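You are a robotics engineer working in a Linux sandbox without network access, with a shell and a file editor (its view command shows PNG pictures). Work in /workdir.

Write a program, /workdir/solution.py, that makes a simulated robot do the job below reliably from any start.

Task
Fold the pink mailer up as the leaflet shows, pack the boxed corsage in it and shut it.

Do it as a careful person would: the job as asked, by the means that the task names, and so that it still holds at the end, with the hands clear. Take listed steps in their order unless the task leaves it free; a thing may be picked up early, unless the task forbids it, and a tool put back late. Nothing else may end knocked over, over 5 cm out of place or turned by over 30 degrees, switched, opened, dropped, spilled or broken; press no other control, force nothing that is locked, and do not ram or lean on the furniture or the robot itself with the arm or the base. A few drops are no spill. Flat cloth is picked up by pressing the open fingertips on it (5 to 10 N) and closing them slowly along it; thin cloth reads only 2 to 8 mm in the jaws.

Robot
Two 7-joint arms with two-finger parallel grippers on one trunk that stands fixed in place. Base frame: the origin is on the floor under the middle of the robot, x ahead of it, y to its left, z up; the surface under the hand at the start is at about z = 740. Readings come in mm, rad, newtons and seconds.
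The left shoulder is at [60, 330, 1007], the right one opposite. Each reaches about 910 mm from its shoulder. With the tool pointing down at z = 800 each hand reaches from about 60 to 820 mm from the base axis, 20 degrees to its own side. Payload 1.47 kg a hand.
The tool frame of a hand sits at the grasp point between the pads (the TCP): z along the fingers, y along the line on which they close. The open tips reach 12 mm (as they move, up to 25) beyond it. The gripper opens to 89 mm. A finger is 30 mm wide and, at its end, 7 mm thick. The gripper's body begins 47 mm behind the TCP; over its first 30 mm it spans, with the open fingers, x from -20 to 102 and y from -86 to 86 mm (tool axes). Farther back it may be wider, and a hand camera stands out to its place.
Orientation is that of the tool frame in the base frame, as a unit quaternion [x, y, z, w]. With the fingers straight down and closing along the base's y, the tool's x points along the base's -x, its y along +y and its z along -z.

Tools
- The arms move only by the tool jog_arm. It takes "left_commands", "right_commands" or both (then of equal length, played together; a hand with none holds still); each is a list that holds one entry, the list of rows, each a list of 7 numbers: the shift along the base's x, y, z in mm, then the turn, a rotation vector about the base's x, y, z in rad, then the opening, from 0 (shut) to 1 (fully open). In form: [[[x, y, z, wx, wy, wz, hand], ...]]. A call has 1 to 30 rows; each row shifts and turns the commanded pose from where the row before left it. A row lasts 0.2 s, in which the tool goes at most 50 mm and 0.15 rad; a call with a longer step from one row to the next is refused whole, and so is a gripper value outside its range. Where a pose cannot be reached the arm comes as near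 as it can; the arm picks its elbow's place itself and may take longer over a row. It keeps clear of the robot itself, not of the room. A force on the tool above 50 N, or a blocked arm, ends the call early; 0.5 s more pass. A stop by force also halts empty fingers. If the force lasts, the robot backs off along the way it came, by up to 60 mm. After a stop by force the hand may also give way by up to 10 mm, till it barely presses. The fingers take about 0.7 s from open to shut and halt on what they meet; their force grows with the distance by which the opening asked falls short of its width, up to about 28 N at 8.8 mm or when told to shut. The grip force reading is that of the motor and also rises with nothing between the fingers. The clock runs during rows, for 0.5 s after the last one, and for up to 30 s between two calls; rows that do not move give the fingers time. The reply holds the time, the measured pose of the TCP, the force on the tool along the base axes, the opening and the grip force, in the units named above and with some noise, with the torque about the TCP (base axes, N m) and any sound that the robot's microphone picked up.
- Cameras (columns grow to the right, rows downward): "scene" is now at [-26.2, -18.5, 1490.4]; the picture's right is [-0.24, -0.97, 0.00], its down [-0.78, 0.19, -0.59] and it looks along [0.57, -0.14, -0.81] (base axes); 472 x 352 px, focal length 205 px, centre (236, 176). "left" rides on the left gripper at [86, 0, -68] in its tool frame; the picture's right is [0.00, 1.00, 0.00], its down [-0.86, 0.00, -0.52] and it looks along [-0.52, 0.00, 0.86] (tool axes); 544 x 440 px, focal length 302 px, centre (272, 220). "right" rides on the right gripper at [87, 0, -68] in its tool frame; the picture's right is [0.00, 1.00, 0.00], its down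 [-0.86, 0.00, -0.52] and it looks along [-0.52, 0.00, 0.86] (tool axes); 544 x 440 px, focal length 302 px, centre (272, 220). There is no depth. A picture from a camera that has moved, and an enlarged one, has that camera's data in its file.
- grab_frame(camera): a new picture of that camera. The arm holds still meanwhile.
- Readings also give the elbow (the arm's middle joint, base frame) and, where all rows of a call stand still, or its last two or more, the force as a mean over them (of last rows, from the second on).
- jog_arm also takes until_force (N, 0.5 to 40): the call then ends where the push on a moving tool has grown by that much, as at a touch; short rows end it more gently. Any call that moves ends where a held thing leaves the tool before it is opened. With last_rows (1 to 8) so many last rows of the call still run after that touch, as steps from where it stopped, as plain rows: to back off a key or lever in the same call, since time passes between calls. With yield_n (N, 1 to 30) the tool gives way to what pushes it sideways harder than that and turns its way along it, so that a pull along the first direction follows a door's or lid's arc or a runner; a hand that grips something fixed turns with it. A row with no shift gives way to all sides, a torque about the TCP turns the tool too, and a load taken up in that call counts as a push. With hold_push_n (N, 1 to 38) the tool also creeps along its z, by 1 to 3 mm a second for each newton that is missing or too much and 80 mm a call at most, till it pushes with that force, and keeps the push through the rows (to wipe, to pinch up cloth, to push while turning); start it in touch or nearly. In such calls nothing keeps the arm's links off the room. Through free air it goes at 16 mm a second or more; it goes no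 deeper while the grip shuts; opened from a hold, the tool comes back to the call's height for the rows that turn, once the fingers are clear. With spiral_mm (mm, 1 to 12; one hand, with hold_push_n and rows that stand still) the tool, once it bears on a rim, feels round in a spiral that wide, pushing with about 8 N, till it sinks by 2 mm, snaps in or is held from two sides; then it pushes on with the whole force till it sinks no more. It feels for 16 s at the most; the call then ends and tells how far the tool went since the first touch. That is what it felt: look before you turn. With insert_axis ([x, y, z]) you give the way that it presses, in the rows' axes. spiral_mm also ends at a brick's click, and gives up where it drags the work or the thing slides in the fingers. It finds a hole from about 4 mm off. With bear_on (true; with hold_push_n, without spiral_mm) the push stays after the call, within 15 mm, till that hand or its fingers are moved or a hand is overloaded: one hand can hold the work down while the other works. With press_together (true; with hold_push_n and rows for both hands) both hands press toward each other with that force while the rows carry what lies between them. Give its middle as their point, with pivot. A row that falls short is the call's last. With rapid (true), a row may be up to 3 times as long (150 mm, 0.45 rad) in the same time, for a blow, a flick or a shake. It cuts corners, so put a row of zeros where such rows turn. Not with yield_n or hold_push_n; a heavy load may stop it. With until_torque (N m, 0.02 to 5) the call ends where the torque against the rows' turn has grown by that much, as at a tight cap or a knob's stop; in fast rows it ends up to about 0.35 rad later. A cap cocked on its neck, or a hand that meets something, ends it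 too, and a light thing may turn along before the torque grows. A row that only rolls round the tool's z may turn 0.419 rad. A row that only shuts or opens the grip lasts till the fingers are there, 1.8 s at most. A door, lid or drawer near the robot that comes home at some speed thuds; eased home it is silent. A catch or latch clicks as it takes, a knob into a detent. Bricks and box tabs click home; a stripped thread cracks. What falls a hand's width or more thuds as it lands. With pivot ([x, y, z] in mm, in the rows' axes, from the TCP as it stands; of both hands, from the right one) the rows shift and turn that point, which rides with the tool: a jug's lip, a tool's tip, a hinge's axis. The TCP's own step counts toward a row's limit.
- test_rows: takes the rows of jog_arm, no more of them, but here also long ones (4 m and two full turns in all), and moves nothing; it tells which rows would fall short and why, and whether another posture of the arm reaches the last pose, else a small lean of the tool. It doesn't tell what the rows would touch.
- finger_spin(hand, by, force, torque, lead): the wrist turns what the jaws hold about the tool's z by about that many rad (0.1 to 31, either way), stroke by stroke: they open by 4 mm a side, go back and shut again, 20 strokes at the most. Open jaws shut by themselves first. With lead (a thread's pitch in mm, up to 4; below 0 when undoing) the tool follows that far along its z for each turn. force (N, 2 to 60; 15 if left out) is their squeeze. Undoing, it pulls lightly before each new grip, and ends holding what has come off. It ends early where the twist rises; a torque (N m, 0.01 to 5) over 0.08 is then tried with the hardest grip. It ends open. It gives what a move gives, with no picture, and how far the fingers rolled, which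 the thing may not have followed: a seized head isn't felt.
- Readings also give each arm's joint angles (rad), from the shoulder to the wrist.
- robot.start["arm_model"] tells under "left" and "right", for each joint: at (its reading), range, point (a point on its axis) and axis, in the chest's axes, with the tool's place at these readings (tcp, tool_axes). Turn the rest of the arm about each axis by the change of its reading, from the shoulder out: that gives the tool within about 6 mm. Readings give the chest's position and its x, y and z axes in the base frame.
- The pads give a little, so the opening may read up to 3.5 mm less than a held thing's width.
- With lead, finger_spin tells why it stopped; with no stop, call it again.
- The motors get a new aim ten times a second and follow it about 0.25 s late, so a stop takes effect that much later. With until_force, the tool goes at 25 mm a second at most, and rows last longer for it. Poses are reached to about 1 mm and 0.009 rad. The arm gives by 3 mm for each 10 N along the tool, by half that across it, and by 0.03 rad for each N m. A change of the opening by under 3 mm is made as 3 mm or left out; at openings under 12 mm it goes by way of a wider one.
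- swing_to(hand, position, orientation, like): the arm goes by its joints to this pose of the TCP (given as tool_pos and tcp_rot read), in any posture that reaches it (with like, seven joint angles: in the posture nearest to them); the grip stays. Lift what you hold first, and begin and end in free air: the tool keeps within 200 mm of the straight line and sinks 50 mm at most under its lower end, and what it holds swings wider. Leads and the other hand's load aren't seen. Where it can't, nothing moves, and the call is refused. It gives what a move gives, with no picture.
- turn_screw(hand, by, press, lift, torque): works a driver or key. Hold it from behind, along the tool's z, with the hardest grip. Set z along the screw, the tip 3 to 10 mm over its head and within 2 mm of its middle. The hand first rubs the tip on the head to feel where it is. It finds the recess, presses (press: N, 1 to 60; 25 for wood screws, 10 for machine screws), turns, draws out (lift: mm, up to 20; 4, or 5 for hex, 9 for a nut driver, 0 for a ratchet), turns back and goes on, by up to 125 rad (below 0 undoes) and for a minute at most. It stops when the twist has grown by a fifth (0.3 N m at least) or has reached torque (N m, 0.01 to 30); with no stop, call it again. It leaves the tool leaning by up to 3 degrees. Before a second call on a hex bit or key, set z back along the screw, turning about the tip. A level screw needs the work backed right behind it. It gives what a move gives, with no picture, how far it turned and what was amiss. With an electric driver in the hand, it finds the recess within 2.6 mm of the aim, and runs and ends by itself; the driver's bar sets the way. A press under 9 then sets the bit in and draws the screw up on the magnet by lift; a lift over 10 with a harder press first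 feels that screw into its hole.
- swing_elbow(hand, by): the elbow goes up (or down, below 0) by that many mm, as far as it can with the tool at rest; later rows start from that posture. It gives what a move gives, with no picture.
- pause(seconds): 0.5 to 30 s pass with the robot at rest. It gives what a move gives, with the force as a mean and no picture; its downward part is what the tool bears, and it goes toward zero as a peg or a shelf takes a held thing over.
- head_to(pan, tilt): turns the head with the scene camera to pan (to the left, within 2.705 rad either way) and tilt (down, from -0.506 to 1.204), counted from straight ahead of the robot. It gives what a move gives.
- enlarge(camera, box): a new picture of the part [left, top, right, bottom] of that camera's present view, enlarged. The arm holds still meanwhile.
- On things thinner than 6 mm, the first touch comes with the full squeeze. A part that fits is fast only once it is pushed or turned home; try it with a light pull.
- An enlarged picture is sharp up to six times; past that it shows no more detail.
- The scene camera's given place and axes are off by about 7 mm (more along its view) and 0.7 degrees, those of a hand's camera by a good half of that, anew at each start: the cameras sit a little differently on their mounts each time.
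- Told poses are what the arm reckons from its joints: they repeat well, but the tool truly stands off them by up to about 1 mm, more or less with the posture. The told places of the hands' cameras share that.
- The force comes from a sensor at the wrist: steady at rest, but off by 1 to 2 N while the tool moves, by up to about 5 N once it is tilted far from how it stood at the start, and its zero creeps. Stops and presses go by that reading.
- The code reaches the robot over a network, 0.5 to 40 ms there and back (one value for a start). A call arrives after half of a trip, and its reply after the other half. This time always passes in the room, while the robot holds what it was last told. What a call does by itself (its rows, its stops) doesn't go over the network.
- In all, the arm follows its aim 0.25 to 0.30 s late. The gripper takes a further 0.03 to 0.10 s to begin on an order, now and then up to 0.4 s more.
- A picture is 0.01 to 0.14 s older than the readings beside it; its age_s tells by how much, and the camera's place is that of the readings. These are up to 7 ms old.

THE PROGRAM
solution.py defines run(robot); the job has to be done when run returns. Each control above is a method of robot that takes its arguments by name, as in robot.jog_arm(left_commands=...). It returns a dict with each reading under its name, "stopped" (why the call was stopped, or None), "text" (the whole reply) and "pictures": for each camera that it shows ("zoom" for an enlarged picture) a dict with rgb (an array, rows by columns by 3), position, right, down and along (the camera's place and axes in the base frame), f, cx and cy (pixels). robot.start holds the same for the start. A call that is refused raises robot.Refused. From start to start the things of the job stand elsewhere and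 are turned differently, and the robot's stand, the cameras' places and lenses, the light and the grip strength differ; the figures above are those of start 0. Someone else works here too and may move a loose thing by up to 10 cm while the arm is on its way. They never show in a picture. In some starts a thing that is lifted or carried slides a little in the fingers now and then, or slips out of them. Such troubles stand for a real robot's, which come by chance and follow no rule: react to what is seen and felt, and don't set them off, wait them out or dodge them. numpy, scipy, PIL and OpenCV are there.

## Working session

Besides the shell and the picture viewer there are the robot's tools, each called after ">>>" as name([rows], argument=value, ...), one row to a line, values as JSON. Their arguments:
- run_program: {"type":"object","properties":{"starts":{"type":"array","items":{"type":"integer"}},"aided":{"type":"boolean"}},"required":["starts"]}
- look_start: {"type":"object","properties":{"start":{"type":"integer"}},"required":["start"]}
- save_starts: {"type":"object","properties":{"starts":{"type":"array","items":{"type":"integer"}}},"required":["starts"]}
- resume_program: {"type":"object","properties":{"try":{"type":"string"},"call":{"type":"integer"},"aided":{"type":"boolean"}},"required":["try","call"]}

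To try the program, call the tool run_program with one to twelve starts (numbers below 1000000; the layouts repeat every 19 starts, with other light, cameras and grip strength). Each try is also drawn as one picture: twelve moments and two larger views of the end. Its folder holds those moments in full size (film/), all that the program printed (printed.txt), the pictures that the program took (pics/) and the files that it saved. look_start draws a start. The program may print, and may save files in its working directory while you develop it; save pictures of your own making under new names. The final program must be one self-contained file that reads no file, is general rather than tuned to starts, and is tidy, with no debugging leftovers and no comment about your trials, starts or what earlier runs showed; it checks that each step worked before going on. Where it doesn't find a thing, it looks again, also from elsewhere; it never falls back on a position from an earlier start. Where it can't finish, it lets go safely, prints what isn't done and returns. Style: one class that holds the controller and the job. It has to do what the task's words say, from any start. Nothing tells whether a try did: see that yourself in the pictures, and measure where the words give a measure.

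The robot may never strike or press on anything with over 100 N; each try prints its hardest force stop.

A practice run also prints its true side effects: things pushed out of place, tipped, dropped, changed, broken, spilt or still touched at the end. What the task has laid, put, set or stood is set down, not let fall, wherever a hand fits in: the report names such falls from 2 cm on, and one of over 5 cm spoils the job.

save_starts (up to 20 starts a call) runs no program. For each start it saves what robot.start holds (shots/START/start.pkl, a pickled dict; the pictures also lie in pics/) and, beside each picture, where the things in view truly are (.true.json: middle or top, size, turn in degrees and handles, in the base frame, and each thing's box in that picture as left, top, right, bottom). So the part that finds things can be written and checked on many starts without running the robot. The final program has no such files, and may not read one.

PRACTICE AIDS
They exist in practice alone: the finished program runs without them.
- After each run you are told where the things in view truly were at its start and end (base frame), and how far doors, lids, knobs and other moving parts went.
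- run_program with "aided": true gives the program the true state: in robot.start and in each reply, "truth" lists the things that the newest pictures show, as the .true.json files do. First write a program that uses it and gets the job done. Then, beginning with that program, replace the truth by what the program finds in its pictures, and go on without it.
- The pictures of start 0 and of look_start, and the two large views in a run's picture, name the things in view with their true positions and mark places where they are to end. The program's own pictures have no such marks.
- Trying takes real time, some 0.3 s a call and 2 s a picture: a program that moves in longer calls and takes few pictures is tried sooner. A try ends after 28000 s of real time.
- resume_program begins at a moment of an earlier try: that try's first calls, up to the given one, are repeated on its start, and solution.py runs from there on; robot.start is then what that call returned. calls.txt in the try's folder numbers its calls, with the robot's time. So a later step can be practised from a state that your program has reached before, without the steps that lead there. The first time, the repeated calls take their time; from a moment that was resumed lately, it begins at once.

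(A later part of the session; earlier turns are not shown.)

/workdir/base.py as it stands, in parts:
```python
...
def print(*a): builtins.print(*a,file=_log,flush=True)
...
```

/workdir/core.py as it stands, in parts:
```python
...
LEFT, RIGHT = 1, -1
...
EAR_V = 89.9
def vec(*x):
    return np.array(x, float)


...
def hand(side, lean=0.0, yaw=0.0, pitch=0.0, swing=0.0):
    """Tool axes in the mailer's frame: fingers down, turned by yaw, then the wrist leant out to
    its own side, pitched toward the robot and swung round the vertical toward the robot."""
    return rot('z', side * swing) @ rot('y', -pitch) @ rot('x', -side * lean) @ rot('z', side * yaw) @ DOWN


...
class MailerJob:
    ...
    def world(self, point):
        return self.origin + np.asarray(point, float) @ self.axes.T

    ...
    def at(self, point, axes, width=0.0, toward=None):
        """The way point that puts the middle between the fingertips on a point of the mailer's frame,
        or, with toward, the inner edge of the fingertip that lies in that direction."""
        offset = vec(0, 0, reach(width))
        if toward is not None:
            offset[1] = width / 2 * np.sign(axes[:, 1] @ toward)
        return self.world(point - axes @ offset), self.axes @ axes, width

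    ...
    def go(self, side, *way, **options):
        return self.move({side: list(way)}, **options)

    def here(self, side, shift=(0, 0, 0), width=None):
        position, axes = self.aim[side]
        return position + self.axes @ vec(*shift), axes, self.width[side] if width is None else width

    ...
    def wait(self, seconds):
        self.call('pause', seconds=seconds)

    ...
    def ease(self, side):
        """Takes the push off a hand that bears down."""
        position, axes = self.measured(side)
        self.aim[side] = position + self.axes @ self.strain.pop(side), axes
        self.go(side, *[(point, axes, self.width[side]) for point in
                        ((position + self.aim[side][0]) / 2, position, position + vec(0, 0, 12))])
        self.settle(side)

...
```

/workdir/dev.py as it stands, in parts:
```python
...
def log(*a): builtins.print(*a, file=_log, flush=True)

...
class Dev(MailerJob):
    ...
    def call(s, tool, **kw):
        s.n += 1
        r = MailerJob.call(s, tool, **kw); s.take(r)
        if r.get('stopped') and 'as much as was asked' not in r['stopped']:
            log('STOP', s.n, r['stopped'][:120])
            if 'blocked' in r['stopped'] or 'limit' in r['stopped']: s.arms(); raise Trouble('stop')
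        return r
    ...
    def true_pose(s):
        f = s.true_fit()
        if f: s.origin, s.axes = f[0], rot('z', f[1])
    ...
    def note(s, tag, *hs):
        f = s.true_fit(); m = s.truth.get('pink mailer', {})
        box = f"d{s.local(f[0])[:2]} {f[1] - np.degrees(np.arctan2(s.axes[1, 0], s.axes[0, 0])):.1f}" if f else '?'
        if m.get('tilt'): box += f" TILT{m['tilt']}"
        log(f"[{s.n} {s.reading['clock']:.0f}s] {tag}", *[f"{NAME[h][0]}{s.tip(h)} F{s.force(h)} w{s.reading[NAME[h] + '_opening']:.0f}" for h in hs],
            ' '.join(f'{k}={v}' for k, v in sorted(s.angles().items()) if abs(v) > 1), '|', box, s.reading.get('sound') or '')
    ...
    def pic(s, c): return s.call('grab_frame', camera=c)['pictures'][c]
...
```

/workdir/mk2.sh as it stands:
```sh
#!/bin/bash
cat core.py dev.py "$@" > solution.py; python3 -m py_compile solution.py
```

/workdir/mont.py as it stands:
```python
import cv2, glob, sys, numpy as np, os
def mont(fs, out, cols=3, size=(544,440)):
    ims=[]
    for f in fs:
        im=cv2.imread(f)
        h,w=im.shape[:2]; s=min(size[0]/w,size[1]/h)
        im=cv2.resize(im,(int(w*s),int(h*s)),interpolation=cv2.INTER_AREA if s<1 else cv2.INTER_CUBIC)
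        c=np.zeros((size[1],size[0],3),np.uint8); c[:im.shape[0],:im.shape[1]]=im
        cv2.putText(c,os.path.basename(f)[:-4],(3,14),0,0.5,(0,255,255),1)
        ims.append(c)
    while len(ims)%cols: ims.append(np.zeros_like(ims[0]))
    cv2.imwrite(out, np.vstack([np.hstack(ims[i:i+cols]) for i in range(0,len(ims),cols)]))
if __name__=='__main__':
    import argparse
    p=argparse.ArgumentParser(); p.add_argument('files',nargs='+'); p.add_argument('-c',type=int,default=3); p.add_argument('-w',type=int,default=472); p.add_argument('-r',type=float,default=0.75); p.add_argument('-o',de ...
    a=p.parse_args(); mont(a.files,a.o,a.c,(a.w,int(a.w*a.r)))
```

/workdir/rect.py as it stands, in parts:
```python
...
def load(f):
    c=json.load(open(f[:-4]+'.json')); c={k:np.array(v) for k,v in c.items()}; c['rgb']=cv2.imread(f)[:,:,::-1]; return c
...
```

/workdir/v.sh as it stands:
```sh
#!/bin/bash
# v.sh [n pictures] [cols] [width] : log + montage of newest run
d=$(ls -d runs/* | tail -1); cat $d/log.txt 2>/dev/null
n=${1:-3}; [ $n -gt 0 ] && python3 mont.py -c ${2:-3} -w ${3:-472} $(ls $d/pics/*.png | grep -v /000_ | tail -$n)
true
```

```bash
cd /workdir; for r in 032 033 034 036 037 038; do echo == $r; cat runs/${r}_start3/log.txt | cut -c1-220; done; tail -25 runs/038_start3/solution.py 2>/dev/null; ls runs/038_start3
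```

```text
== 032
[90 172s] start l[-7.7 77.7 30.5] F[ 0.1 -0.8  1.7] w34 r[ -0.  -90.3   5. ] F[-0.9  3.1 27.2] w3 bw=91 fw=92 lbe=90 lfe=90 liw=132 llw=-5 low=90 lwt=11 rbe=90 rfe=90 | d[0. 0.] 0.0 
[91 174s] closing l[-7.1 84.8 36.7] F[  1.3 -10.8  -5.4] w20 bw=91 fw=92 lbe=90 lfe=90 liw=135 llw=-5 low=90 lwt=25 rbe=90 rfe=90 row=3 | d[-0.1  1.4] 0.0 TILT2 
[92 175s] pinched l[-7.1 87.1 34.4] F[ 1.2 -9.7 -3.8] w16 bw=91 fw=92 lbe=90 lfe=90 liw=132 llw=-5 low=91 lwt=35 rbe=90 rfe=90 row=2 | d[-0.1  1.6] 0.0 TILT1 
[93 177s] push 20 l[-7.1 90.2 28.4] F[-4.4  3.5 16.6] w11 bw=91 fw=92 lbe=90 lfe=90 liw=127 llw=-5 low=91 lwt=48 rbe=90 rfe=90 | d[0.1 1.6] 0.0 

[94 178s] push 30 l[-6.7 91.  27.1] F[-10.    8.5  29.7] w9 bw=91 fw=92 lbe=90 lfe=90 liw=122 llw=-4 low=90 lwt=57 rbe=90 rfe=90 | d[0.3 1.6] 0.0 

[95 180s] push 38 l[-6.3 90.7 26.2] F[-11.4   9.9  36.4] w9 bw=91 fw=92 lbe=90 lfe=90 liw=120 llw=-4 low=90 lwt=59 rbe=90 rfe=90 | d[0.3 1.6] 0.0 

[96 182s] push 38 l[-5.8 90.8 25.1] F[-11.2  10.6  36. ] w9 bw=91 fw=92 lbe=90 lfe=90 liw=119 llw=-4 low=90 lwt=60 rbe=90 rfe=89 | d[0.5 1.4] -0.2 

OFF 98 left [ -1.   -1.2 -10. ] 0.002 [ 0.7 -1.2  0.5] 
[98 183s] opened l[-6.8 89.6 15.2] F[ 0.7 -1.2  0.5] w30 bw=91 fw=92 lbe=90 lfe=90 liw=113 llw=-5 low=90 lwt=54 rbe=89 rfe=89 | d[0.5 1.4] -0.2 
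== 033
[90 172s] start l[-7.7 77.7 30.5] F[ 0.1 -0.8  1.7] w34 r[ -0.  -90.3   5. ] F[-0.9  3.1 27.2] w3 bw=91 fw=92 lfe=90 lid=4 liw=132 llw=-5 low=90 lwt=11 rbe=90 rfe=90 | d[0. 0.] 0.0 
[91 174s] closing l[-6.7 83.8 28.6] F[-2.1 -8.5  6. ] w21 bw=91 fw=92 lfe=90 lid=4 liw=136 llw=-5 low=90 lwt=23 rbe=90 rfe=90 | d[0. 0.] 0.0 
[92 175s] pinched l[-6.8 86.  26. ] F[-2.4 -7.1  7.1] w16 bw=91 fw=92 lfe=90 lid=4 liw=131 llw=-5 low=91 lwt=36 rbe=90 rfe=90 | d[0.2 0. ] -0.0 
[93 177s] push 25 l[-6.7 89.5 23. ] F[-2.3 -2.4 23.9] w9 bw=91 fw=92 lfe=90 lid=4 liw=122 llw=-5 low=90 lwt=57 rbe=90 rfe=90 | d[0.2 0. ] -0.0 
OFF 94 right [-1.7  0.1 -5. ] 0.029 [ 2.5  5.9 -0.2] 
[94 178s] eased l[-6.5 89.5 23.1] F[-2.8  0.2 24.9] w9 r[ -1.8 -90.8  12. ] F[ 2.5  5.9 -0.2] w3 bw=91 fw=92 lfe=90 lid=4 liw=121 llw=-4 low=90 lwt=59 rbe=90 rfe=90 | d[-0.8 -0.8] -0.6 TILT2 
[95 180s] push 38 l[-6.4 89.2 22.8] F[-3.6 -1.2 37.8] w9 bw=91 fw=91 lfe=90 lid=4 liw=119 llw=-4 low=90 lwt=60 rbe=90 rfe=89 | d[-0.8 -0.8] -0.6 TILT2 
[98 182s] wiggle l[-6.1 88.9 13.8] F[-3.5 -3.5 30.3] w9 bw=91 fw=91 lfe=90 lid=4 liw=118 llw=-3 low=90 lwt=61 rbe=89 rfe=89 | d[-0.6 -0.8] -0.6 TILT2 
STOP 99 stopped in row 7 (left hand): the force on the tool passed its limit at 54 N (the readings are from after the stop); the
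    left elbow [  99.8  348.9 1301. ] q [ 70.  -6. -57. 164. -86.   7. -85.]
    right elbow [  49.  -174.8 1260.9] q [ -70.  -25.  125.  137.   26.   28. -141.]
TROUBLE stop
[99 184s] end l[-6.1 87.7  7.8] F[ 0.3 -1.7  1.1] w9 r[ -1.3 -92.3  10.9] F[-0.1  0.3 -0.3] w3 bw=91 fw=91 lfe=90 lid=4 liw=118 llw=-2 low=90 lwt=62 rbe=89 rfe=89 | d[-0.5 -1.8] -0.6 TILT2 
== 034
[90 172s] start l[-7.7 77.7 30.5] F[ 0.1 -0.8  1.7] w34 r[ -0.  -90.3   5. ] F[-0.9  3.1 27.2] w3 bw=91 fw=92 lfe=90 lid=4 liw=132 llw=-5 low=90 lwt=11 rbe=90 rfe=90 | d[0. 0.] 0.0 
[92 176s] eased l[-6.7 77.6 29.7] F[ 0.2 -0.3  0.3] w35 r[ -1.4 -91.9  13.7] F[ 0.4  0.  -0.1] w30 bw=89 fw=89 lfe=89 lid=5 liw=135 low=89 lwt=8 rbe=78 rfe=80 | d[-1.2  0.1] -0.8 
[93 178s] closing l[-7.3 87.5 33.3] F[ 0.4 -0.4  0. ] w19 bw=88 fw=88 lfe=90 lid=5 liw=133 low=90 lwt=28 rbe=78 rfe=80 | d[-1.7  3.1] -0.6 TILT1 
[94 179s] pinched l[-6.7 89.8 31.1] F[ 0.2 -0.2  0.5] w14 bw=88 fw=88 lfe=90 lid=5 liw=129 low=90 lwt=42 rbe=78 rfe=80 | d[-1.1  2.2] -0.6 TILT1 
[95 181s] push 25 l[-6.9 91.6 26.6] F[-2.8  3.4 25.6] w9 bw=88 fw=88 lfe=90 lid=5 liw=121 low=90 lwt=58 rbe=78 rfe=80 | d[-0.9  2.2] -0.6 
[96 182s] push 38 l[-6.8 91.3 26. ] F[-5.9  2.1 36.8] w9 bw=88 fw=88 lfe=90 lid=5 liw=119 low=90 lwt=60 rbe=78 rfe=80 | d[-0.7  2.2] -0.6 
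[97 184s] wiggle l[-5.8 91.2 18.5] F[-1.1  1.1 27.8] w9 bw=88 fw=88 lfe=90 lid=5 liw=118 low=90 lwt=61 rbe=78 rfe=80 | d[-0.3  2.2] -0.4 
{'pink mailer left inner wall': 118.4, 'pink mailer left wall top': 61.2, 'pink mailer right front ear': 79.7, 'pink mailer left outer wall': 90.4, 'pink mailer left front ear': 89.9, 'pink mailer right back ear': 77.7, 
[100 187s] opened l[-6.8 90.5 32.5] F[ 0.4 -0.6  0.2] w30 bw=86 fw=86 lfe=89 lid=5 liw=110 low=88 lwt=42 rbe=78 rfe=80 | d[-1.9 10.5] -0.9 TILT2 
== 036
[85 164s] start l[-10.7 223.2 123.1] F[ 0.1 -0.3  0.2] w34 r[ -0.2 -91.3  22.2] F[0.7 0.5 1.8] w3 bw=74 fw=75 lfe=79 lid=7 liw=35 low=32 lwt=2 rbe=89 rfe=89 | d[0. 0.] 0.0 
[86 167s] upright l[ -8.  101.2  60.8] F[0.3 1.  0.2] w0 bw=74 fw=75 lbe=88 lfe=88 liw=35 low=85 lwt=3 rbe=91 rfe=91 | d[-0.2 -3. ] 0.2 
[88 170s] pressed r[  1.  -91.3   5.1] F[-0.2 -0.4 27.1] w3 fw=92 lbe=89 lfe=89 liw=35 llw=-2 low=86 lwt=3 rbe=90 rfe=90 | d[ 0.1 -1.3] 0.6 
[89 171s] over l[-8.2 96.9 71.5] F[-1.9  5.4 -1.2] w0 fw=92 lbe=89 lfe=90 liw=32 llw=-3 low=88 lwt=3 rbe=90 rfe=90 row=2 | d[ 0.1 -1.6] 0.6 TILT1 
OFF 91 left [1.7 4.6 1.2] 0.007 [-2.2 10.9  3.5] 
[91 172s] press -4 65 l[-6.3 93.9 68.1] F[-2.2 10.9  3.5] w0 fw=92 lbe=91 lfe=90 liw=26 llw=-4 low=90 lwt=6 rbe=90 rfe=90 | d[ 0.9 -1.9] 0.3 
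OFF 92 left [2.9 7.2 3.6] 0.009 [-0.9 17.2  7.8] 
[92 172s] press -10 62 l[-5.  90.6 67.6] F[-0.9 17.2  7.8] w0 fw=92 lbe=97 lfe=96 liw=23 llw=-3 low=91 lwt=14 rbe=91 rfe=90 | d[ 1.8 -4. ] -0.3 
OFF 94 left [3.1 7.1 7.4] 0.013 [-2.2 21.9 18.2] 
[94 174s] press -12 58 l[-4.9 88.6 67.3] F[-2.2 21.9 18.2] w0 fw=92 lbe=110 lfe=109 liw=24 llw=-3 low=91 lwt=27 rbe=91 rfe=90 | d[ 1.8 -4. ] -0.3 
OFF 95 left [ 3.4  3.3 11.3] 0.008 [-2.8 17.3 29.1] 
[95 174s] press -8 53 l[-4.6 88.7 66.3] F[-2.8 17.3 29.1] w0 fw=92 lbe=110 lfe=109 liw=23 llw=-3 low=91 lwt=39 rbe=91 rfe=90 | d[ 1.8 -4. ] -0.3 
[97 180s] held l[-4.5 88.4 66. ] F[-2.1 16.3 28. ] w0 bw=91 fw=92 lbe=110 lfe=109 liw=23 llw=-3 low=91 lwt=41 rbe=91 rfe=90 | d[ 1.9 -4.7] -0.4 
[98 181s] open l[-7.7 99.4 71.3] F[ 0.   0.  -0.1] w34 bw=92 fw=92 lbe=90 lfe=90 liw=36 llw=-3 low=90 lwt=31 rbe=91 rfe=90 | d[ 1.6 -4.5] -0.1 
[100 182s] wipe -27 68 l[-6.6 83.3 67.8] F[0.5 0.9 2.5] w35 fw=92 lbe=90 lfe=90 liw=45 llw=-3 low=90 lwt=30 rbe=91 rfe=90 | d[ 1.5 -4.4] -0.1 
OFF 101 left [ 1.2 -1.9  4.6] 0.008 [ 1.1 -4.5 10. ] 
[101 183s] wipe -29 55 l[-6.1 79.  59. ] F[ 1.1 -4.5 10. ] w37 fw=92 lbe=90 lfe=90 liw=63 llw=-4 low=89 lwt=42 rbe=91 rfe=90 | d[ 1.5 -4.4] -0.1 
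OFF 102 left [ 2.8 -2.4  5.6] 0.007 [ 1.8 -4.2 12.7] 
[102 184s] wipe -30 42 l[-4.8 77.7 48.3] F[ 1.8 -4.2 12.7] w40 fw=92 lbe=89 lfe=89 liw=82 llw=-2 low=86 lwt=48 rbe=91 rfe=90 | d[ 1.5 -4.4] -0.1 
STOP 103 stopped in row 1 (left hand): the held thing left the tool; the commanded pose is now the measured one
OFF 103 left [ 4.4 -1.4  7.3] 0.008 [0.6 0.2 1.1] 
[103 185s] wipe -31 30 l[-3.6 77.8 40.1] F[0.6 0.2 1.1] w42 fw=92 lbe=89 lfe=89 liw=93 llw=-2 low=86 lwt=48 rbe=91 rfe=90 | d[ 1.5 -4.2] -0.0 
OFF 104 left [ 4.5 -3.9  8.7] 0.011 [ 3.1 -5.9 19. ] 
[104 186s] closing l[-3.6 77.8 39.9] F[ 3.1 -5.9 19. ] w42 fw=92 lbe=89 lfe=89 liw=94 llw=-2 low=86 lwt=48 rbe=91 rfe=90 | d[ 1.5 -4.2] -0.0 
OFF 105 left [ 4.6 -7.4  9.4] 0.014 [  4.9 -14.1  18.1] 
[105 187s] closing l[-3.4 77.6 38.8] F[  4.9 -14.1  18.1] w43 fw=92 lbe=89 lfe=89 liw=94 llw=-2 low=86 lwt=47 rbe=91 rfe=90 | d[ 1.5 -3.9] -0.0 
OFF 106 left [ 4.3 -8.7  8.7] 0.014 [  5.  -17.4  15.7] 
[106 188s] closing l[-3.7 79.4 36.3] F[  5.  -17.4  15.7] w44 fw=92 lbe=89 lfe=89 liw=93 llw=-2 low=86 lwt=47 rbe=90 rfe=90 | d[ 0.9 -1.9] 0.3 
STOP 107 stopped in row 3 (right hand): the force on the tool passed its limit at 50 N (the readings are from after the stop); th
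    left elbow [ 139.9  514.1 1227.2] q [ 99. -43. -80. 161. -78.  46. -98.]
    right elbow [  54.9 -174.8 1261.1] q [ -73.  -24.  128.  138.   28.   26. -144.]
TROUBLE stop
[107 189s] end l[-2.9 83.9 29.9] F[0.8 6.2 0.8] w42 r[  1.6 -92.3   4.7] F[ 0.4 -3.8  3.8] w3 fw=91 lbe=89 lfe=89 liw=94 low=84 lwt=30 rbe=90 rfe=90 | d[ 0.9 -2.4] 0.4 
== 037
[90 172s] start l[-7.7 77.7 30.5] F[ 0.1 -0.8  1.7] w34 r[ -0.  -90.3   5. ] F[-0.9  3.1 27.2] w3 bw=91 fw=92 lfe=90 lid=4 liw=132 llw=-5 low=90 lwt=11 rbe=90 rfe=90 | d[0. 0.] 0.0 
[91 173s] pitched l[12.6 78.  29.2] F[-0.8 -1.   2.1] w34 bw=91 fw=92 lfe=90 lid=4 liw=138 llw=-5 low=90 lwt=10 rbe=90 rfe=90 | d[0. 0.] 0.0 
    left elbow [  90.9  371.  1299.9] q [  73.  -12.  -52.  164. -108.   19.  -59.]
    right elbow [  53.9 -174.  1261.1] q [ -72.  -24.  128.  138.   28.   25. -144.]
OFF 92 left [-0.  -5.1  2.9] 0.007 [-5.9 -9.3 14.2] 
[92 175s] closing l[14.  83.3 28.2] F[-5.9 -9.3 14.2] w21 bw=91 fw=92 lfe=90 lid=4 liw=135 llw=-5 low=91 lwt=27 rbe=90 rfe=90 | d[0.6 0. ] -0.2 
    left elbow [  91.2  372.9 1300.2] q [  76.  -13.  -50.  166. -122.   27.  -42.]
    right elbow [  54.  -174.1 1259.9] q [ -73.  -24.  128.  138.   28.   25. -144.]
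OFF 93 left [ 0.4 -4.3  4.5] 0.015 [-7.2 -6.6 23.4] 
[93 176s] z 13 l[14.2 84.7 26.6] F[-7.2 -6.6 23.4] w19 bw=91 fw=92 lfe=90 lid=4 liw=131 llw=-5 low=90 lwt=35 rbe=90 rfe=90 | d[0.6 0. ] -0.2 
OFF 94 left [ 0.6 -4.1  7.1] 0.018 [-11.6  -3.5  38.1] 
[94 177s] z 10 l[14.4 85.  26.2] F[-11.6  -3.5  38.1] w18 bw=91 fw=92 lfe=90 lid=4 liw=130 llw=-5 low=90 lwt=37 rbe=90 rfe=90 | d[0.6 0.2] -0.4 
STOP 95 stopped in row 2 (left hand): the force on the tool passed its limit at 51 N (the readings are from after the stop); the
    left elbow [  91.9  367.9 1301.1] q [  75.  -12.  -50.  165. -120.   26.  -43.]
    right elbow [  54.  -174.1 1259.9] q [ -72.  -24.  128.  138.   28.   25. -144.]
TROUBLE stop
[95 178s] end l[15.4 85.1 25.8] F[ 0.2 -2.1  1.6] w18 r[  1.  -90.8   5. ] F[-0.3  0.6  0.7] w3 bw=91 fw=92 lfe=90 lid=4 liw=129 llw=-5 low=90 lwt=39 rbe=90 rfe=90 | d[ 1.6 -0.1] -0.2 
== 038
[85 164s] start l[-10.7 223.2 123.1] F[ 0.1 -0.3  0.2] w34 r[ -0.2 -91.3  22.2] F[0.7 0.5 1.8] w3 bw=74 fw=75 lfe=79 lid=7 liw=35 low=32 lwt=2 rbe=89 rfe=89 | d[0. 0.] 0.0 
[86 167s] upright l[ -7.  113.   55.9] F[0.4 0.8 0.3] w30 bw=74 fw=75 lbe=89 lfe=89 liw=35 low=88 lwt=3 rbe=91 rfe=91 | d[-0.9 -2.5] 0.6 
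[88 170s] pressed r[  0.9 -92.6   5. ] F[-2.2 -2.9 29.3] w3 fw=92 lbe=89 lfe=89 liw=35 llw=-2 low=87 lwt=3 rbe=90 rfe=90 | d[-0.5 -2.9] 0.5 
[90 171s] over l[ -6.3 107.2  64.6] F[ 0.1  1.6 -0.7] w30 bw=92 fw=92 lbe=89 lfe=89 liw=33 llw=-2 low=87 lwt=3 rbe=90 rfe=90 | d[0. 0.] 0.0 
[91 172s] spiral 120 l[-6.6 98.2 68.1] F[0.8 2.1 0.2] w27 bw=92 fw=92 lbe=89 lfe=89 liw=33 llw=-2 low=87 lwt=3 rbe=90 rfe=90 | d[0. 0.] 0.0 
[92 173s] spiral 140 l[-6.6 91.9 67.7] F[0.6 3.3 1.5] w28 bw=92 fw=92 lbe=89 lfe=89 liw=34 llw=-2 low=88 lwt=3 rbe=90 rfe=90 | d[0. 0.] 0.0 
[93 174s] spiral 160 l[-6.5 86.5 65.5] F[0.3 2.3 3.9] w29 bw=92 fw=92 lbe=89 lfe=90 liw=42 llw=-2 low=88 lwt=4 rbe=90 rfe=90 | d[0. 0.] 0.0 
[95 175s] spiral 180 l[-5.7 83.5 62. ] F[-0.8  6.9  9.7] w29 fw=92 lbe=90 lfe=90 liw=46 llw=-3 low=90 lwt=5 rbe=90 rfe=90 | d[-0.1 -0.1] -0.1 
[96 176s] spiral 200 l[-5.3 83.8 54.5] F[ 0.7  6.1 10.7] w30 fw=92 lbe=90 lfe=90 liw=54 llw=-3 low=90 lwt=6 rbe=90 rfe=90 | d[-0.1 -0.1] -0.1 
STOP 97 stopped in row 1 (left hand): the held thing left the tool; the commanded pose is now the measured one
OFF 97 left [ 1.4 -0.7  5.3] 0.007 [-0.6  1.8  3.6] 
[97 177s] spiral 220 l[-6.1 84.5 48.7] F[-0.6  1.8  3.6] w31 fw=92 lbe=90 lfe=90 liw=58 llw=-3 low=90 lwt=9 rbe=90 rfe=90 | d[-0.1 -0.1] -0.1 
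STOP 99 stopped in row 1 (left hand): the held thing left the tool; the commanded pose is now the measured one
OFF 99 left [ 1.9 -2.7  5.2] 0.008 [-0.8  0.9  4.6] 
[99 179s] spiral 235 l[-5.8 86.2 42.9] F[-0.8  0.9  4.6] w33 bw=91 fw=92 lbe=90 lfe=90 liw=70 llw=-3 low=89 lwt=12 rbe=90 rfe=90 | d[0. 0.] 0.0 
[100 180s] spiral 243 l[-4.7 90.2 34.7] F[ 2.4  1.2 11.4] w34 bw=91 fw=92 lbe=89 lfe=90 liw=86 llw=-3 low=86 lwt=13 rbe=90 rfe=90 | d[0. 0.] 0.0 
OFF 102 left [3.7 1.4 3.6] 0.006 [ 2.9  4.8 12.3] 
[102 181s] closing l[-4.3 87.5 32.2] F[ 2.9  4.8 12.3] w33 bw=91 fw=92 lbe=89 lfe=90 liw=92 llw=-4 low=88 lwt=9 rbe=90 rfe=90 | d[0. 0.] 0.0 
[103 182s] closing l[-4.8 88.9 29.4] F[ 2.1  0.7 11.3] w30 bw=91 fw=92 lbe=90 lfe=90 liw=99 llw=-4 low=89 lwt=7 rbe=90 rfe=90 | d[0. 0.] 0.0 
OFF 104 left [ 3.1 -1.1  6.5] 0.002 [-0.5  1.  20.3] 
[104 184s] pinched l[-4.8 88.8 28.1] F[-0.5  1.  20.3] w30 bw=91 fw=92 lbe=90 lfe=90 liw=100 llw=-4 low=89 lwt=7 rbe=90 rfe=90 | d[0. 0.] 0.0 
[105 185s] push 25 l[-4.8 89.1 28.1] F[ 2.5 -3.1 25.6] w30 bw=91 fw=92 lbe=90 lfe=90 liw=100 llw=-4 low=88 lwt=7 rbe=90 rfe=90 | d[0. 0.] 0.0 
STOP 107 stopped in row 3 (left hand): the held thing left the tool; the commanded pose is now the measured one
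[108 188s] opened l[-8.  90.1 41.6] F[-0.9 -0.2  5.1] w33 bw=91 fw=92 lbe=89 lfe=90 liw=92 llw=-3 low=86 lwt=8 rbe=90 rfe=91 | d[0. 0.] 0.0 
def run(robot):
    j = Dev(robot, START)
    try: main(j)
    except Trouble as e: log('TROUBLE', e); j.note('end', LEFT, RIGHT)
START=84
def main(j):
    j.width[RIGHT]=0; j.width[LEFT]=34
    j.pic('left'); j.true_pose(); j.note('start',LEFT,RIGHT)
    s=LEFT
    def Q(x,z,lean=30,w=30): return j.finger(s,x,z,lean,w,-1)
    def L(x,z): return Q(x+6,z-3.5)
    j.go(s,Q(120,95),L(*polar(24,84)),*[L(*polar(a,r)) for a,r in ((27,64),(40,63),(55,63),(70,63),(80,63),(89,63))]); j.note('upright',s); j.pic('left')
    j.bear(-s,28,vec(-2,-s*6,0),14); j.pic('left'); j.true_pose()
    j.go(s,Q(6,66),Q(0,70)); j.note('over',s)
    for a,r,lean in ((120,13,30),(140,17,30),(160,20,27),(180,23,22),(200,25,16),(220,27,10),(235,30,4),(243,36,0)):
        j.go(s,Q(*polar(a,r,60.7),lean,26)); j.note(f'spiral {a}',s)
        if a in (160,220): j.pic('left')
    j.pic('left')
    for z,w in ((26,18),(24,14)):
        j.go(s,*[j.finger(s,2,z,0,w,1)]*2); j.note('closing',s)
    j.go(s,*[j.at(vec(-8,s*EAR_V,22),hand(s,pitch=12),0)]*4); j.note('pinched',s)
    P=dict(insert_axis=[0,0,-1],bear_on=True)
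    j.go(s,*[j.here(s,(-3,3,0))]*5,hold_push_n=25,**P); j.note('push 25',s)
    j.pic('left')
    j.strain[s]=vec(-3,3,-9.5); j.ease(s); j.go(s,j.here(s,width=30),j.here(s,width=30)); j.note('opened',LEFT); j.pic('left')
calls.txt
film
film.png
log.txt
pics
printed.txt
solution.py
```

```bash
cd /workdir; cat > t3.py <<'EOF'
START=89
def main(j):
    j.width[RIGHT]=0; j.width[LEFT]=34; j.strain[RIGHT]=vec(-2,-6,-10.6)
    j.pic('left'); j.true_pose(); j.note('start',LEFT,RIGHT)
    s=LEFT
    def J(u,z,w,p,v=0): return j.at(vec(u,s*(EAR_V+v),z),hand(s,pitch=p),w)
    j.ease(RIGHT); j.go(RIGHT,j.here(RIGHT,(0,0,0)))
    j.go(s,J(0,28,34,22,0),J(14,30,30,36,0),J(14,30,20,36),J(14,30,14,36),*[J(14,30,0,36)]*6); j.note('pinched',s)
    j.pic('left'); j.true_pose()
    j.wait(3); j.note('waited',s)
    P=dict(insert_axis=[0,0,-1],bear_on=True)
    j.go(s,*[J(14,30,14,36)]*3); j.note('loose',s)
    for f in (10,20,30):
        j.go(s,*[j.here(s,(-1,1,0))]*6,hold_push_n=f,**P); j.note(f'push {f}',s)
    j.pic('left')
    j.go(s,*[j.here(s,(0,0,0),0)]*6,hold_push_n=30,**P); j.note(f'shut',s)
    j.go(s,*[j.here(s,(0,0,0),0)]*6,hold_push_n=38,**P); j.note(f'shut 38',s)
    j.pic('left')
    j.strain[s]=vec(-3,3,-14); j.ease(s); j.go(s,j.here(s,width=30),j.here(s,width=30)); j.note('opened',LEFT); j.pic('left')
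EOF
./mk2.sh t3.py
```

```text
(no output)
```

>>> resume_program(try="031_start3", call=89, aided=true)

```text
start 3: the program ran to its end; ended at 192 s after 13 calls; force stops 1, the hardest at 51 N; side effects: mailer right front ear is still touched; mailer right back ear is still touched; mailer left side is still touched; mailer left roll is still touched; mailer left inner is still touched; picture: runs/042_start3/film.png
truly, at the start (base frame, mm): pink mailer middle [344.0, 89.0, 741.0], turned -97.0 degrees; boxed corsage middle [502.0, -124.0, 757.0], turned 157.0 degrees; pink mailer inside top [348.0, 88.0, 743.0], turned -97.0 degrees; pink mailer right back ear middle [413.0, -36.0, 741.0], turned to 0.0 degrees (shut 90.0, open 0.0); pink mailer right lid wing middle [501.0, -35.0, 741.0], turned to 0.0 degrees (shut 90.0, open 0.0); pink mailer right inner wall middle [320.0, -98.0, 741.0], turned to 0.0 degrees (shut 90.0, open 0.0); pink mailer right wall top middle [324.0, -66.0, 741.0], turned to 0.0 degrees (shut 90.0, open 0.0); pink mailer right outer wall middle [328.0, -33.0, 741.0], turned to -0.0 degrees (shut 90.0, open 0.0); pink mailer left inner wall middle [367.0, 275.0, 741.0], turned to 0.0 degrees (shut 90.0, open 0.0); pink mailer left wall top middle [363.0, 243.0, 741.0], turned to 0.0 degrees (shut 90.0, open 0.0); pink mailer left outer wall middle [359.0, 211.0, 741.0], turned to -0.0 degrees (shut 90.0, open 0.0); pink mailer left back ear middle [442.0, 192.0, 741.0], turned to 0.0 degrees (shut 90.0, open 0.0); pink mailer left front ear middle [274.0, 213.0, 741.0], turned to -0.0 degrees (shut 90.0, open 0.0); pink mailer lid middle [513.0, 67.0, 741.0], turned to -0.0 degrees (shut 90.0, open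 0.0); pink mailer back wall middle [429.0, 78.0, 741.0], turned to -0.0 degrees (shut 90.0, open 0.0); pink mailer left lid wing middle [527.0, 170.0, 741.0], turned to 0.0 degrees (shut 90.0, open 0.0)
truly, at the end (base frame, mm): pink mailer middle [363.0, 96.0, 745.0], turned -99.0 degrees; boxed corsage middle [502.0, -124.0, 757.0], turned 157.0 degrees; pink mailer inside top [367.0, 95.0, 747.0], turned -99.0 degrees; pink mailer left inner wall middle [378.0, 183.0, 775.0], turned to 119.3 degrees (shut 90.0, open 0.0); pink mailer left outer wall middle [379.0, 189.0, 771.0], turned to 90.4 degrees (shut 90.0, open 0.0); pink mailer left wall top middle [378.0, 187.0, 802.0], turned to 60.3 degrees (shut 90.0, open 0.0); pink mailer left front ear middle [347.0, 190.0, 769.0], turned to 89.9 degrees (shut 90.0, open 0.0); pink mailer right front ear middle [318.0, 13.0, 777.0], turned to 89.4 degrees (shut 90.0, open 0.0); pink mailer right back ear middle [380.0, 4.0, 777.0], turned to 91.5 degrees (shut 90.0, open 0.0); pink mailer right outer wall middle [344.0, -26.0, 750.0], turned to -0.5 degrees (shut 90.0, open 0.0); pink mailer right wall top middle [338.0, -58.0, 751.0], turned to 0.3 degrees (shut 90.0, open 0.0); pink mailer left lid wing middle [431.0, 194.0, 855.0], turned to -1.3 degrees (shut 90.0, open 0.0); pink mailer right inner wall middle [333.0, -90.0, 753.0], turned to 0.2 degrees (shut 90.0, open 0.0); pink mailer front wall middle [308.0, 106.0, 775.0], turned to 90.8 degrees (shut 90.0, open 0.0); pink mailer back wall middle [419.0, 88.0, 775.0], turned to 90.7 degrees (shut 90.0, open 0.0); pink mailer lid middle [414.0, 92.0, 859.0], turned to 5.0 degrees (shut 90.0, open 0.0)
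truly, parts that move: pink mailer right back ear turns from 90 (shut) to 0 (open) degrees: 0 at the start, 0 to 92.1 on the way, 91.5 at the end; pink mailer right lid wing turns from 90 (shut) to 0 (open) degrees: 0 at the start, 0 to 1.2 on the way, 1.2 at the end; pink mailer right inner wall turns from 90 (shut) to 0 (open) degrees: 0 at the start, 0 to 0.2 on the way, 0.2 at the end; pink mailer right wall top turns from 90 (shut) to 0 (open) degrees: 0 at the start, 0 to 0.3 on the way, 0.3 at the end; pink mailer right outer wall turns from 90 (shut) to 0 (open) degrees: -0 at the start, -0.5 to -0 on the way, -0.5 at the end; pink mailer left inner wall turns from 90 (shut) to 0 (open) degrees: 0 at the start, 0 to 136.7 on the way, 119.3 at the end; pink mailer left wall top turns from 90 (shut) to 0 (open) degrees: 0 at the start, 0 to 60.3 on the way, 60.3 at the end; pink mailer left outer wall turns from 90 (shut) to 0 (open) degrees: -0 at the start, -0 to 90.5 on the way, 90.4 at the end
```

```bash
cd /workdir; ./v.sh 4 2 544
```

```text
[90 172s] start l[-7.7 77.7 30.5] F[ 0.1 -0.8  1.7] w34 r[ -0.  -90.3   5. ] F[-0.9  3.1 27.2] w3 bw=91 fw=92 lfe=90 lid=4 liw=132 llw=-5 low=90 lwt=11 rbe=90 rfe=90 | d[0. 0.] 0.0 
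[93 179s] pinched l[ 9.9 88.4 27.4] F[-6.6 -1.8  1.8] w12 bw=91 fw=91 lfe=90 lid=4 liw=123 llw=-2 low=90 lwt=56 rbe=90 rfe=89 | d[10.9 -2.1] -4.6 TILT1 
[95 182s] waited l[-8.5 90.1 27.3] F[-6.4 -2.5  1.8] w11 bw=91 fw=91 lfe=90 lid=4 liw=121 llw=-2 low=90 lwt=59 rbe=90 rfe=89 | d[0. 0.] -0.0 TILT1 
[96 183s] loose l[13.4 89.1 28.9] F[-3.  -2.1  1.8] w14 bw=91 fw=91 lfe=90 lid=5 liw=123 low=90 lwt=53 rbe=92 rfe=89 | d[ 0.9 -1.1] -2.4 TILT1 
[97 185s] push 10 l[12.7 89.3 22. ] F[-4.1 -3.3  8.2] w15 bw=91 fw=91 lfe=90 lid=5 liw=122 low=90 lwt=55 rbe=92 rfe=89 | d[ 0.1 -2.2] -2.4 TILT3 
[98 187s] push 20 l[12.8 89.1 20.6] F[-4.4 -4.  21.8] w14 bw=91 fw=91 lfe=90 lid=5 liw=121 low=90 lwt=57 rbe=92 rfe=89 | d[ 0.1 -2.4] -2.5 TILT3 
[99 189s] push 30 l[12.5 89.1 19.5] F[-8.  -3.5 32.6] w14 bw=91 fw=91 lfe=90 lid=5 liw=120 low=90 lwt=59 rbe=92 rfe=89 | d[ 0.3 -2.4] -2.7 TILT3 
[101 191s] shut l[12.6 87.7 19.7] F[-5.4 -4.6 30.3] w10 bw=91 fw=91 lfe=90 lid=5 liw=119 low=90 lwt=60 rbe=92 rfe=89 | d[ 0.9 -2.1] -2.4 TILT3 
STOP 102 stopped in row 3 (left hand): the force on the tool passed its limit at 51 N (the readings are from after the stop); the
    left elbow [ 105.2  334.  1301.2] q [  79.   -5.  -58.  159. -138.   14.  -32.]
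    right elbow [  49.1 -174.3 1260.1] q [ -70.  -25.  125.  136.   25.   30. -140.]
TROUBLE stop
[102 192s] end l[12.5 87.2 19.7] F[-2.9 -2.9  6.6] w10 r[ -2.8 -91.8  13. ] F[1.7 0.7 0. ] w4 bw=91 fw=91 lfe=90 lid=5 liw=119 low=90 lwt=60 rbe=92 rfe=89 | d[ 0.7 -2.3] -2.3 TILT2 
```

View /workdir/pics/z.png

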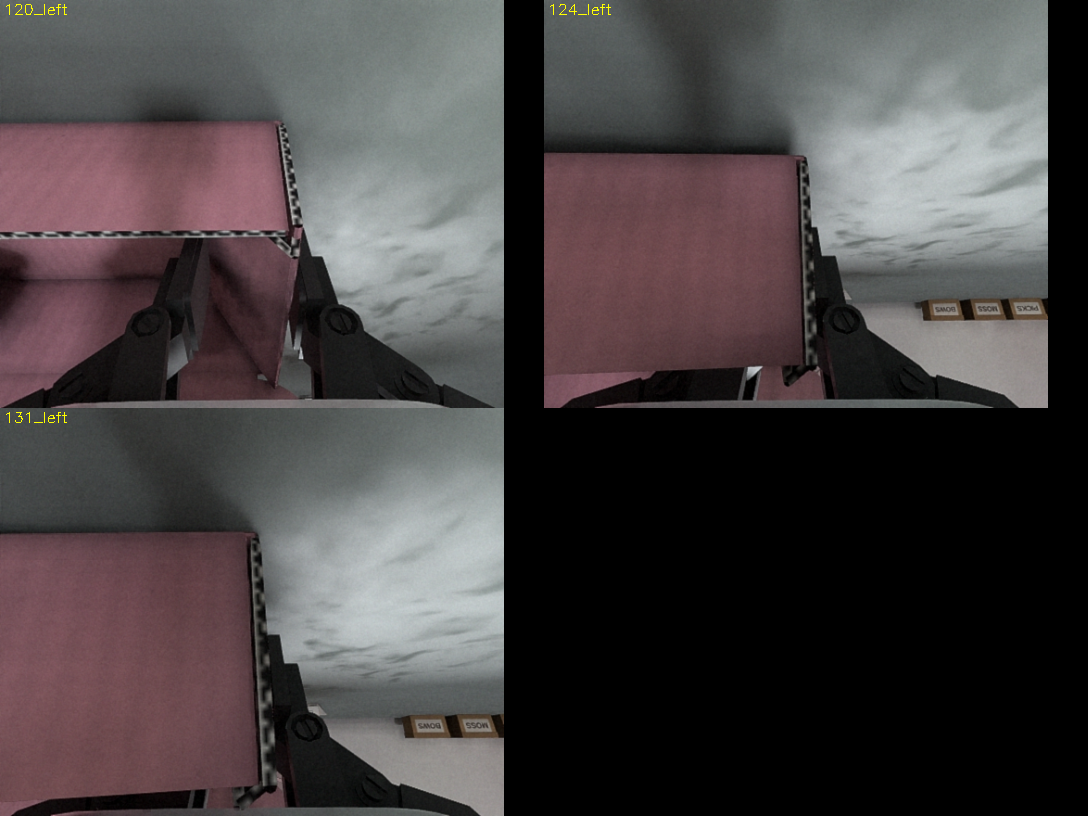

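```bash
cd /workdir; python3 -c "
import json,glob
f=sorted(glob.glob('shots/3/pics/*scene*.true.json'))[0]
d=json.load(open(f))
d=d if isinstance(d,list) else d.get('things',d)
for t in d:
    if 'right' in t['name']: continue
    print({k:v for k,v in t.items() if k not in ('box',)})
"
```

```text
{'name': 'pink mailer', 'centre': [344.0, 89.0, 741.0], 'size': [186.0, 113.0, 3.0], 'yaw': -97.0, 'tilt': 0, 'foot_top_z': [740.0, 743.0]}
{'name': 'boxed corsage', 'centre': [502.0, -124.0, 757.0], 'size': [94.0, 54.0, 34.0], 'yaw': 157.0, 'tilt': 0, 'foot_top_z': [740.0, 774.0]}
{'name': 'pink mailer inside', 'top': [348.0, 88.0, 743.0], 'size': [142.0, 86.0], 'yaw': -97.0}
{'name': 'pink mailer left inner wall', 'centre': [367.0, 275.0, 741.0], 'handles': [[370.0, 297.0, 741.0]], 'moves': 'turns', 'axis': [0.99, -0.12, 0.0], 'pivot': [364.0, 247.0, 741.0], 'now': 0.0, 'shut_open': [90.0, 0.0]}
{'name': 'pink mailer left wall top', 'centre': [363.0, 243.0, 741.0], 'moves': 'turns', 'axis': [0.99, -0.12, 0.0], 'pivot': [363.0, 240.0, 741.0], 'now': 0.0, 'shut_open': [90.0, 0.0]}
{'name': 'pink mailer left outer wall', 'centre': [359.0, 211.0, 741.0], 'moves': 'turns', 'axis': [0.99, -0.12, 0.0], 'pivot': [355.0, 181.0, 741.0], 'now': -0.0, 'shut_open': [90.0, 0.0]}
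{'name': 'pink mailer left back ear', 'centre': [442.0, 192.0, 741.0], 'handles': [[441.0, 212.0, 741.0]], 'moves': 'turns', 'axis': [0.99, -0.12, 0.0], 'pivot': [441.0, 167.0, 741.0], 'now': 0.0, 'shut_open': [90.0, 0.0]}
{'name': 'pink mailer left front ear', 'centre': [274.0, 213.0, 741.0], 'handles': [[280.0, 232.0, 741.0]], 'moves': 'turns', 'axis': [0.99, -0.12, 0.0], 'pivot': [269.0, 189.0, 741.0], 'now': -0.0, 'shut_open': [90.0, 0.0]}
{'name': 'pink mailer lid', 'centre': [513.0, 67.0, 741.0], 'moves': 'turns', 'axis': [-0.12, -0.99, 0.0], 'pivot': [458.0, 74.0, 741.0], 'now': -0.0, 'shut_open': [90.0, 0.0]}
{'name': 'pink mailer back wall', 'centre': [429.0, 78.0, 741.0], 'moves': 'turns', 'axis': [-0.12, -0.99, 0.0], 'pivot': [400.0, 82.0, 741.0], 'now': -0.0, 'shut_open': [90.0, 0.0]}
{'name': 'pink mailer left lid wing', 'centre': [527.0, 170.0, 741.0], 'handles': [[541.0, 189.0, 741.0]], 'moves': 'turns', 'axis': [0.99, -0.12, 0.0], 'pivot': [522.0, 149.0, 741.0], 'now': 0.0, 'shut_open': [90.0, 0.0]}
```

```bash
cd /workdir; cat >> dev.py <<'EOF'
def camzoom(j, cam, p, half=60):
    c = j.pic(cam); d = j.world(p) - c['position']; z = d @ c['along']; x = c['cx'] + c['f'] * (d @ c['right']) / z; y = c['cy'] + c['f'] * (d @ c['down']) / z
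    x = np.clip(x, half, 544 - half); y = np.clip(y, half * .8, 440 - half * .8)
    return j.call('enlarge', camera=cam, box=[int(x - half), int(y - half * .8), int(x + half), int(y + half * .8)])
EOF
cat > t3.py <<'EOF'
START=89
def main(j):
    j.width[RIGHT]=0; j.width[LEFT]=34; j.strain[RIGHT]=vec(-2,-6,-10.6)
    j.pic('left'); j.true_pose(); j.note('start',LEFT,RIGHT)
    s=LEFT
    def J(u,z,w,p,v=0): return j.at(vec(u,s*(EAR_V+v),z),hand(s,pitch=p),w)
    j.ease(RIGHT); j.go(RIGHT,j.here(RIGHT,(0,0,0),30),j.here(RIGHT,(0,0,0),30),j.here(RIGHT,(0,0,70),30))
    j.go(s,J(-8,30,30,12),J(-8,30,20,12),J(-8,30,14,12),*[J(-8,30,0,12)]*8); j.note('pinched',s)
    j.go(RIGHT,j.at(vec(-10,-70,90),hand(RIGHT,40,pitch=10),60))
    camzoom(j,'right',(28,86,8),50); j.true_pose(); j.note('view',LEFT,RIGHT)
    P=dict(insert_axis=[0,0,-1],bear_on=True)
    j.go(s,*[j.here(s,(-3,3,0))]*8,hold_push_n=35,**P); j.note(f'push',s)
    camzoom(j,'right',(28,86,8),50); camzoom(j,'right',(45,86,60),50); j.note('view',LEFT,RIGHT)
    log(j.reading['text'])
    for n,t in j.truth.items(): log(n,t.get('now'),t.get('centre'),t.get('pivot'))
EOF
./mk2.sh t3.py
```

```text
(no output)
```

>>> resume_program(try="031_start3", call=89, aided=true)

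```text
start 3: the program ran to its end; ended at 185 s after 12 calls; force stops 0; side effects: mailer left side is still touched; mailer left inner is still touched; picture: runs/043_start3/film.png
truly, at the start (base frame, mm): pink mailer middle [344.0, 89.0, 741.0], turned -97.0 degrees; boxed corsage middle [502.0, -124.0, 757.0], turned 157.0 degrees; pink mailer inside top [348.0, 88.0, 743.0], turned -97.0 degrees; pink mailer right back ear middle [413.0, -36.0, 741.0], turned to 0.0 degrees (shut 90.0, open 0.0); pink mailer right lid wing middle [501.0, -35.0, 741.0], turned to 0.0 degrees (shut 90.0, open 0.0); pink mailer right inner wall middle [320.0, -98.0, 741.0], turned to 0.0 degrees (shut 90.0, open 0.0); pink mailer right wall top middle [324.0, -66.0, 741.0], turned to 0.0 degrees (shut 90.0, open 0.0); pink mailer right outer wall middle [328.0, -33.0, 741.0], turned to -0.0 degrees (shut 90.0, open 0.0); pink mailer left inner wall middle [367.0, 275.0, 741.0], turned to 0.0 degrees (shut 90.0, open 0.0); pink mailer left wall top middle [363.0, 243.0, 741.0], turned to 0.0 degrees (shut 90.0, open 0.0); pink mailer left outer wall middle [359.0, 211.0, 741.0], turned to -0.0 degrees (shut 90.0, open 0.0); pink mailer left back ear middle [442.0, 192.0, 741.0], turned to 0.0 degrees (shut 90.0, open 0.0); pink mailer left front ear middle [274.0, 213.0, 741.0], turned to -0.0 degrees (shut 90.0, open 0.0); pink mailer lid middle [513.0, 67.0, 741.0], turned to -0.0 degrees (shut 90.0, open 0.0); pink mailer back wall middle [429.0, 78.0, 741.0], turned to -0.0 degrees (shut 90.0, open 0.0); pink mailer left lid wing middle [527.0, 170.0, 741.0], turned to 0.0 degrees (shut 90.0, open 0.0)
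truly, at the end (base frame, mm): pink mailer middle [352.0, 101.0, 741.0], turned -93.0 degrees; boxed corsage middle [502.0, -124.0, 757.0], turned 157.0 degrees; pink mailer inside top [356.0, 101.0, 743.0], turned -93.0 degrees; pink mailer left wall top middle [356.0, 191.0, 802.0], turned to 60.2 degrees (shut 90.0, open 0.0); pink mailer left inner wall middle [356.0, 188.0, 775.0], turned to 119.4 degrees (shut 90.0, open 0.0); pink mailer left outer wall middle [356.0, 194.0, 771.0], turned to 90.4 degrees (shut 90.0, open 0.0); pink mailer left front ear middle [324.0, 193.0, 770.0], turned to 89.9 degrees (shut 90.0, open 0.0); pink mailer left back ear middle [388.0, 190.0, 770.0], turned to 89.9 degrees (shut 90.0, open 0.0); pink mailer right lid wing middle [401.0, -5.0, 856.0], turned to 1.2 degrees (shut 90.0, open 0.0); pink mailer right front ear middle [315.0, 8.0, 770.0], turned to 79.7 degrees (shut 90.0, open 0.0); pink mailer right back ear middle [380.0, 5.0, 770.0], turned to 77.7 degrees (shut 90.0, open 0.0); pink mailer left lid wing middle [411.0, 202.0, 856.0], turned to -1.3 degrees (shut 90.0, open 0.0); pink mailer front wall middle [295.0, 104.0, 771.0], turned to 88.1 degrees (shut 90.0, open 0.0); pink mailer lid middle [406.0, 99.0, 855.0], turned to 5.3 degrees (shut 90.0, open 0.0); pink mailer right outer wall middle [347.0, -22.0, 742.0], turned to 0.2 degrees (shut 90.0, open 0.0); pink mailer back wall middle [409.0, 99.0, 771.0], turned to 88.7 degrees (shut 90.0, open 0.0)
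truly, parts that move: pink mailer right back ear turns from 90 (shut) to 0 (open) degrees: 0 at the start, 0 to 89.7 on the way, 77.7 at the end; pink mailer right lid wing turns from 90 (shut) to 0 (open) degrees: 0 at the start, 0 to 1.2 on the way, 1.2 at the end; pink mailer right inner wall turns from 90 (shut) to 0 (open) degrees: 0 at the start, 0 to 0.2 on the way, 0.2 at the end; pink mailer right wall top turns from 90 (shut) to 0 (open) degrees: 0 at the start, 0 to 0.6 on the way, 0.6 at the end; pink mailer right outer wall turns from 90 (shut) to 0 (open) degrees: -0 at the start, -0 to 0.3 on the way, 0.2 at the end; pink mailer left inner wall turns from 90 (shut) to 0 (open) degrees: 0 at the start, 0 to 135.8 on the way, 119.4 at the end; pink mailer left wall top turns from 90 (shut) to 0 (open) degrees: 0 at the start, 0 to 60.2 on the way, 60.2 at the end; pink mailer left outer wall turns from 90 (shut) to 0 (open) degrees: -0 at the start, -0 to 90.6 on the way, 90.4 at the end
```

```bash
cd /workdir; ./v.sh 6 2 600 | cut -c1-260 | head -12; ls runs/043*/pics/*.png
```

```text
[90 172s] start l[-7.7 77.7 30.5] F[ 0.1 -0.8  1.7] w34 r[ -0.  -90.3   5. ] F[-0.9  3.1 27.2] w3 bw=91 fw=92 lfe=90 lid=4 liw=132 llw=-5 low=90 lwt=11 rbe=90 rfe=90 | d[0. 0.] 0.0 
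[93 180s] pinched l[-6.6 90.3 29.1] F[ 0.3 -0.3  0.6] w11 bw=89 fw=88 lfe=90 lid=5 liw=126 low=91 lwt=50 rbe=78 rfe=80 | d[-0.5  1.6] -0.2 
[96 182s] view l[-6.6 89.3 29. ] F[ 0.2 -0.5  0.4] w9 r[-10.2 -71.1  90.9] F[ 0.4  0.  -0.2] w60 bw=89 fw=88 lbe=90 lfe=90 lid=5 liw=122 low=90 lwt=58 rbe=78 rfe=80 | d[0. 0.] -0.0 
[97 184s] push l[-6.5 89.1 28.7] F[-6.3  0.9 33.4] w9 bw=89 fw=88 lbe=90 lfe=90 lid=5 liw=119 low=90 lwt=60 rbe=78 rfe=80 | d[ 0.2 -0.2] -0.0 
[101 184s] view l[-6.5 89.1 28.7] F[-6.3  0.9 33.4] w9 r[-10.6 -71.2  91.2] F[ 0.5  0.  -0.2] w60 bw=89 fw=88 lbe=90 lfe=90 lid=5 liw=119 low=90 lwt=60 rbe=78 rfe=80 | d[ 0.2 -0.2] -0.0 
clock: 184.4
left_tool_pos: [343.8, 190.9, 792.9]
left_tcp_rot: [0.024, 0.993, -0.002, 0.113]
left_contact_force: [-6.3, 1.2, 33.4]
left_mean force: [-6.42, 1.53, 33.63]
left_still pressing with: 35
left_wrist_torque: [0.18, 0.19, -0.01]
runs/043_start3/pics/120_left.png
runs/043_start3/pics/126_right.png
runs/043_start3/pics/127_zoom.png
runs/043_start3/pics/129_right.png
runs/043_start3/pics/130_zoom.png
runs/043_start3/pics/131_right.png
runs/043_start3/pics/132_zoom.png
```

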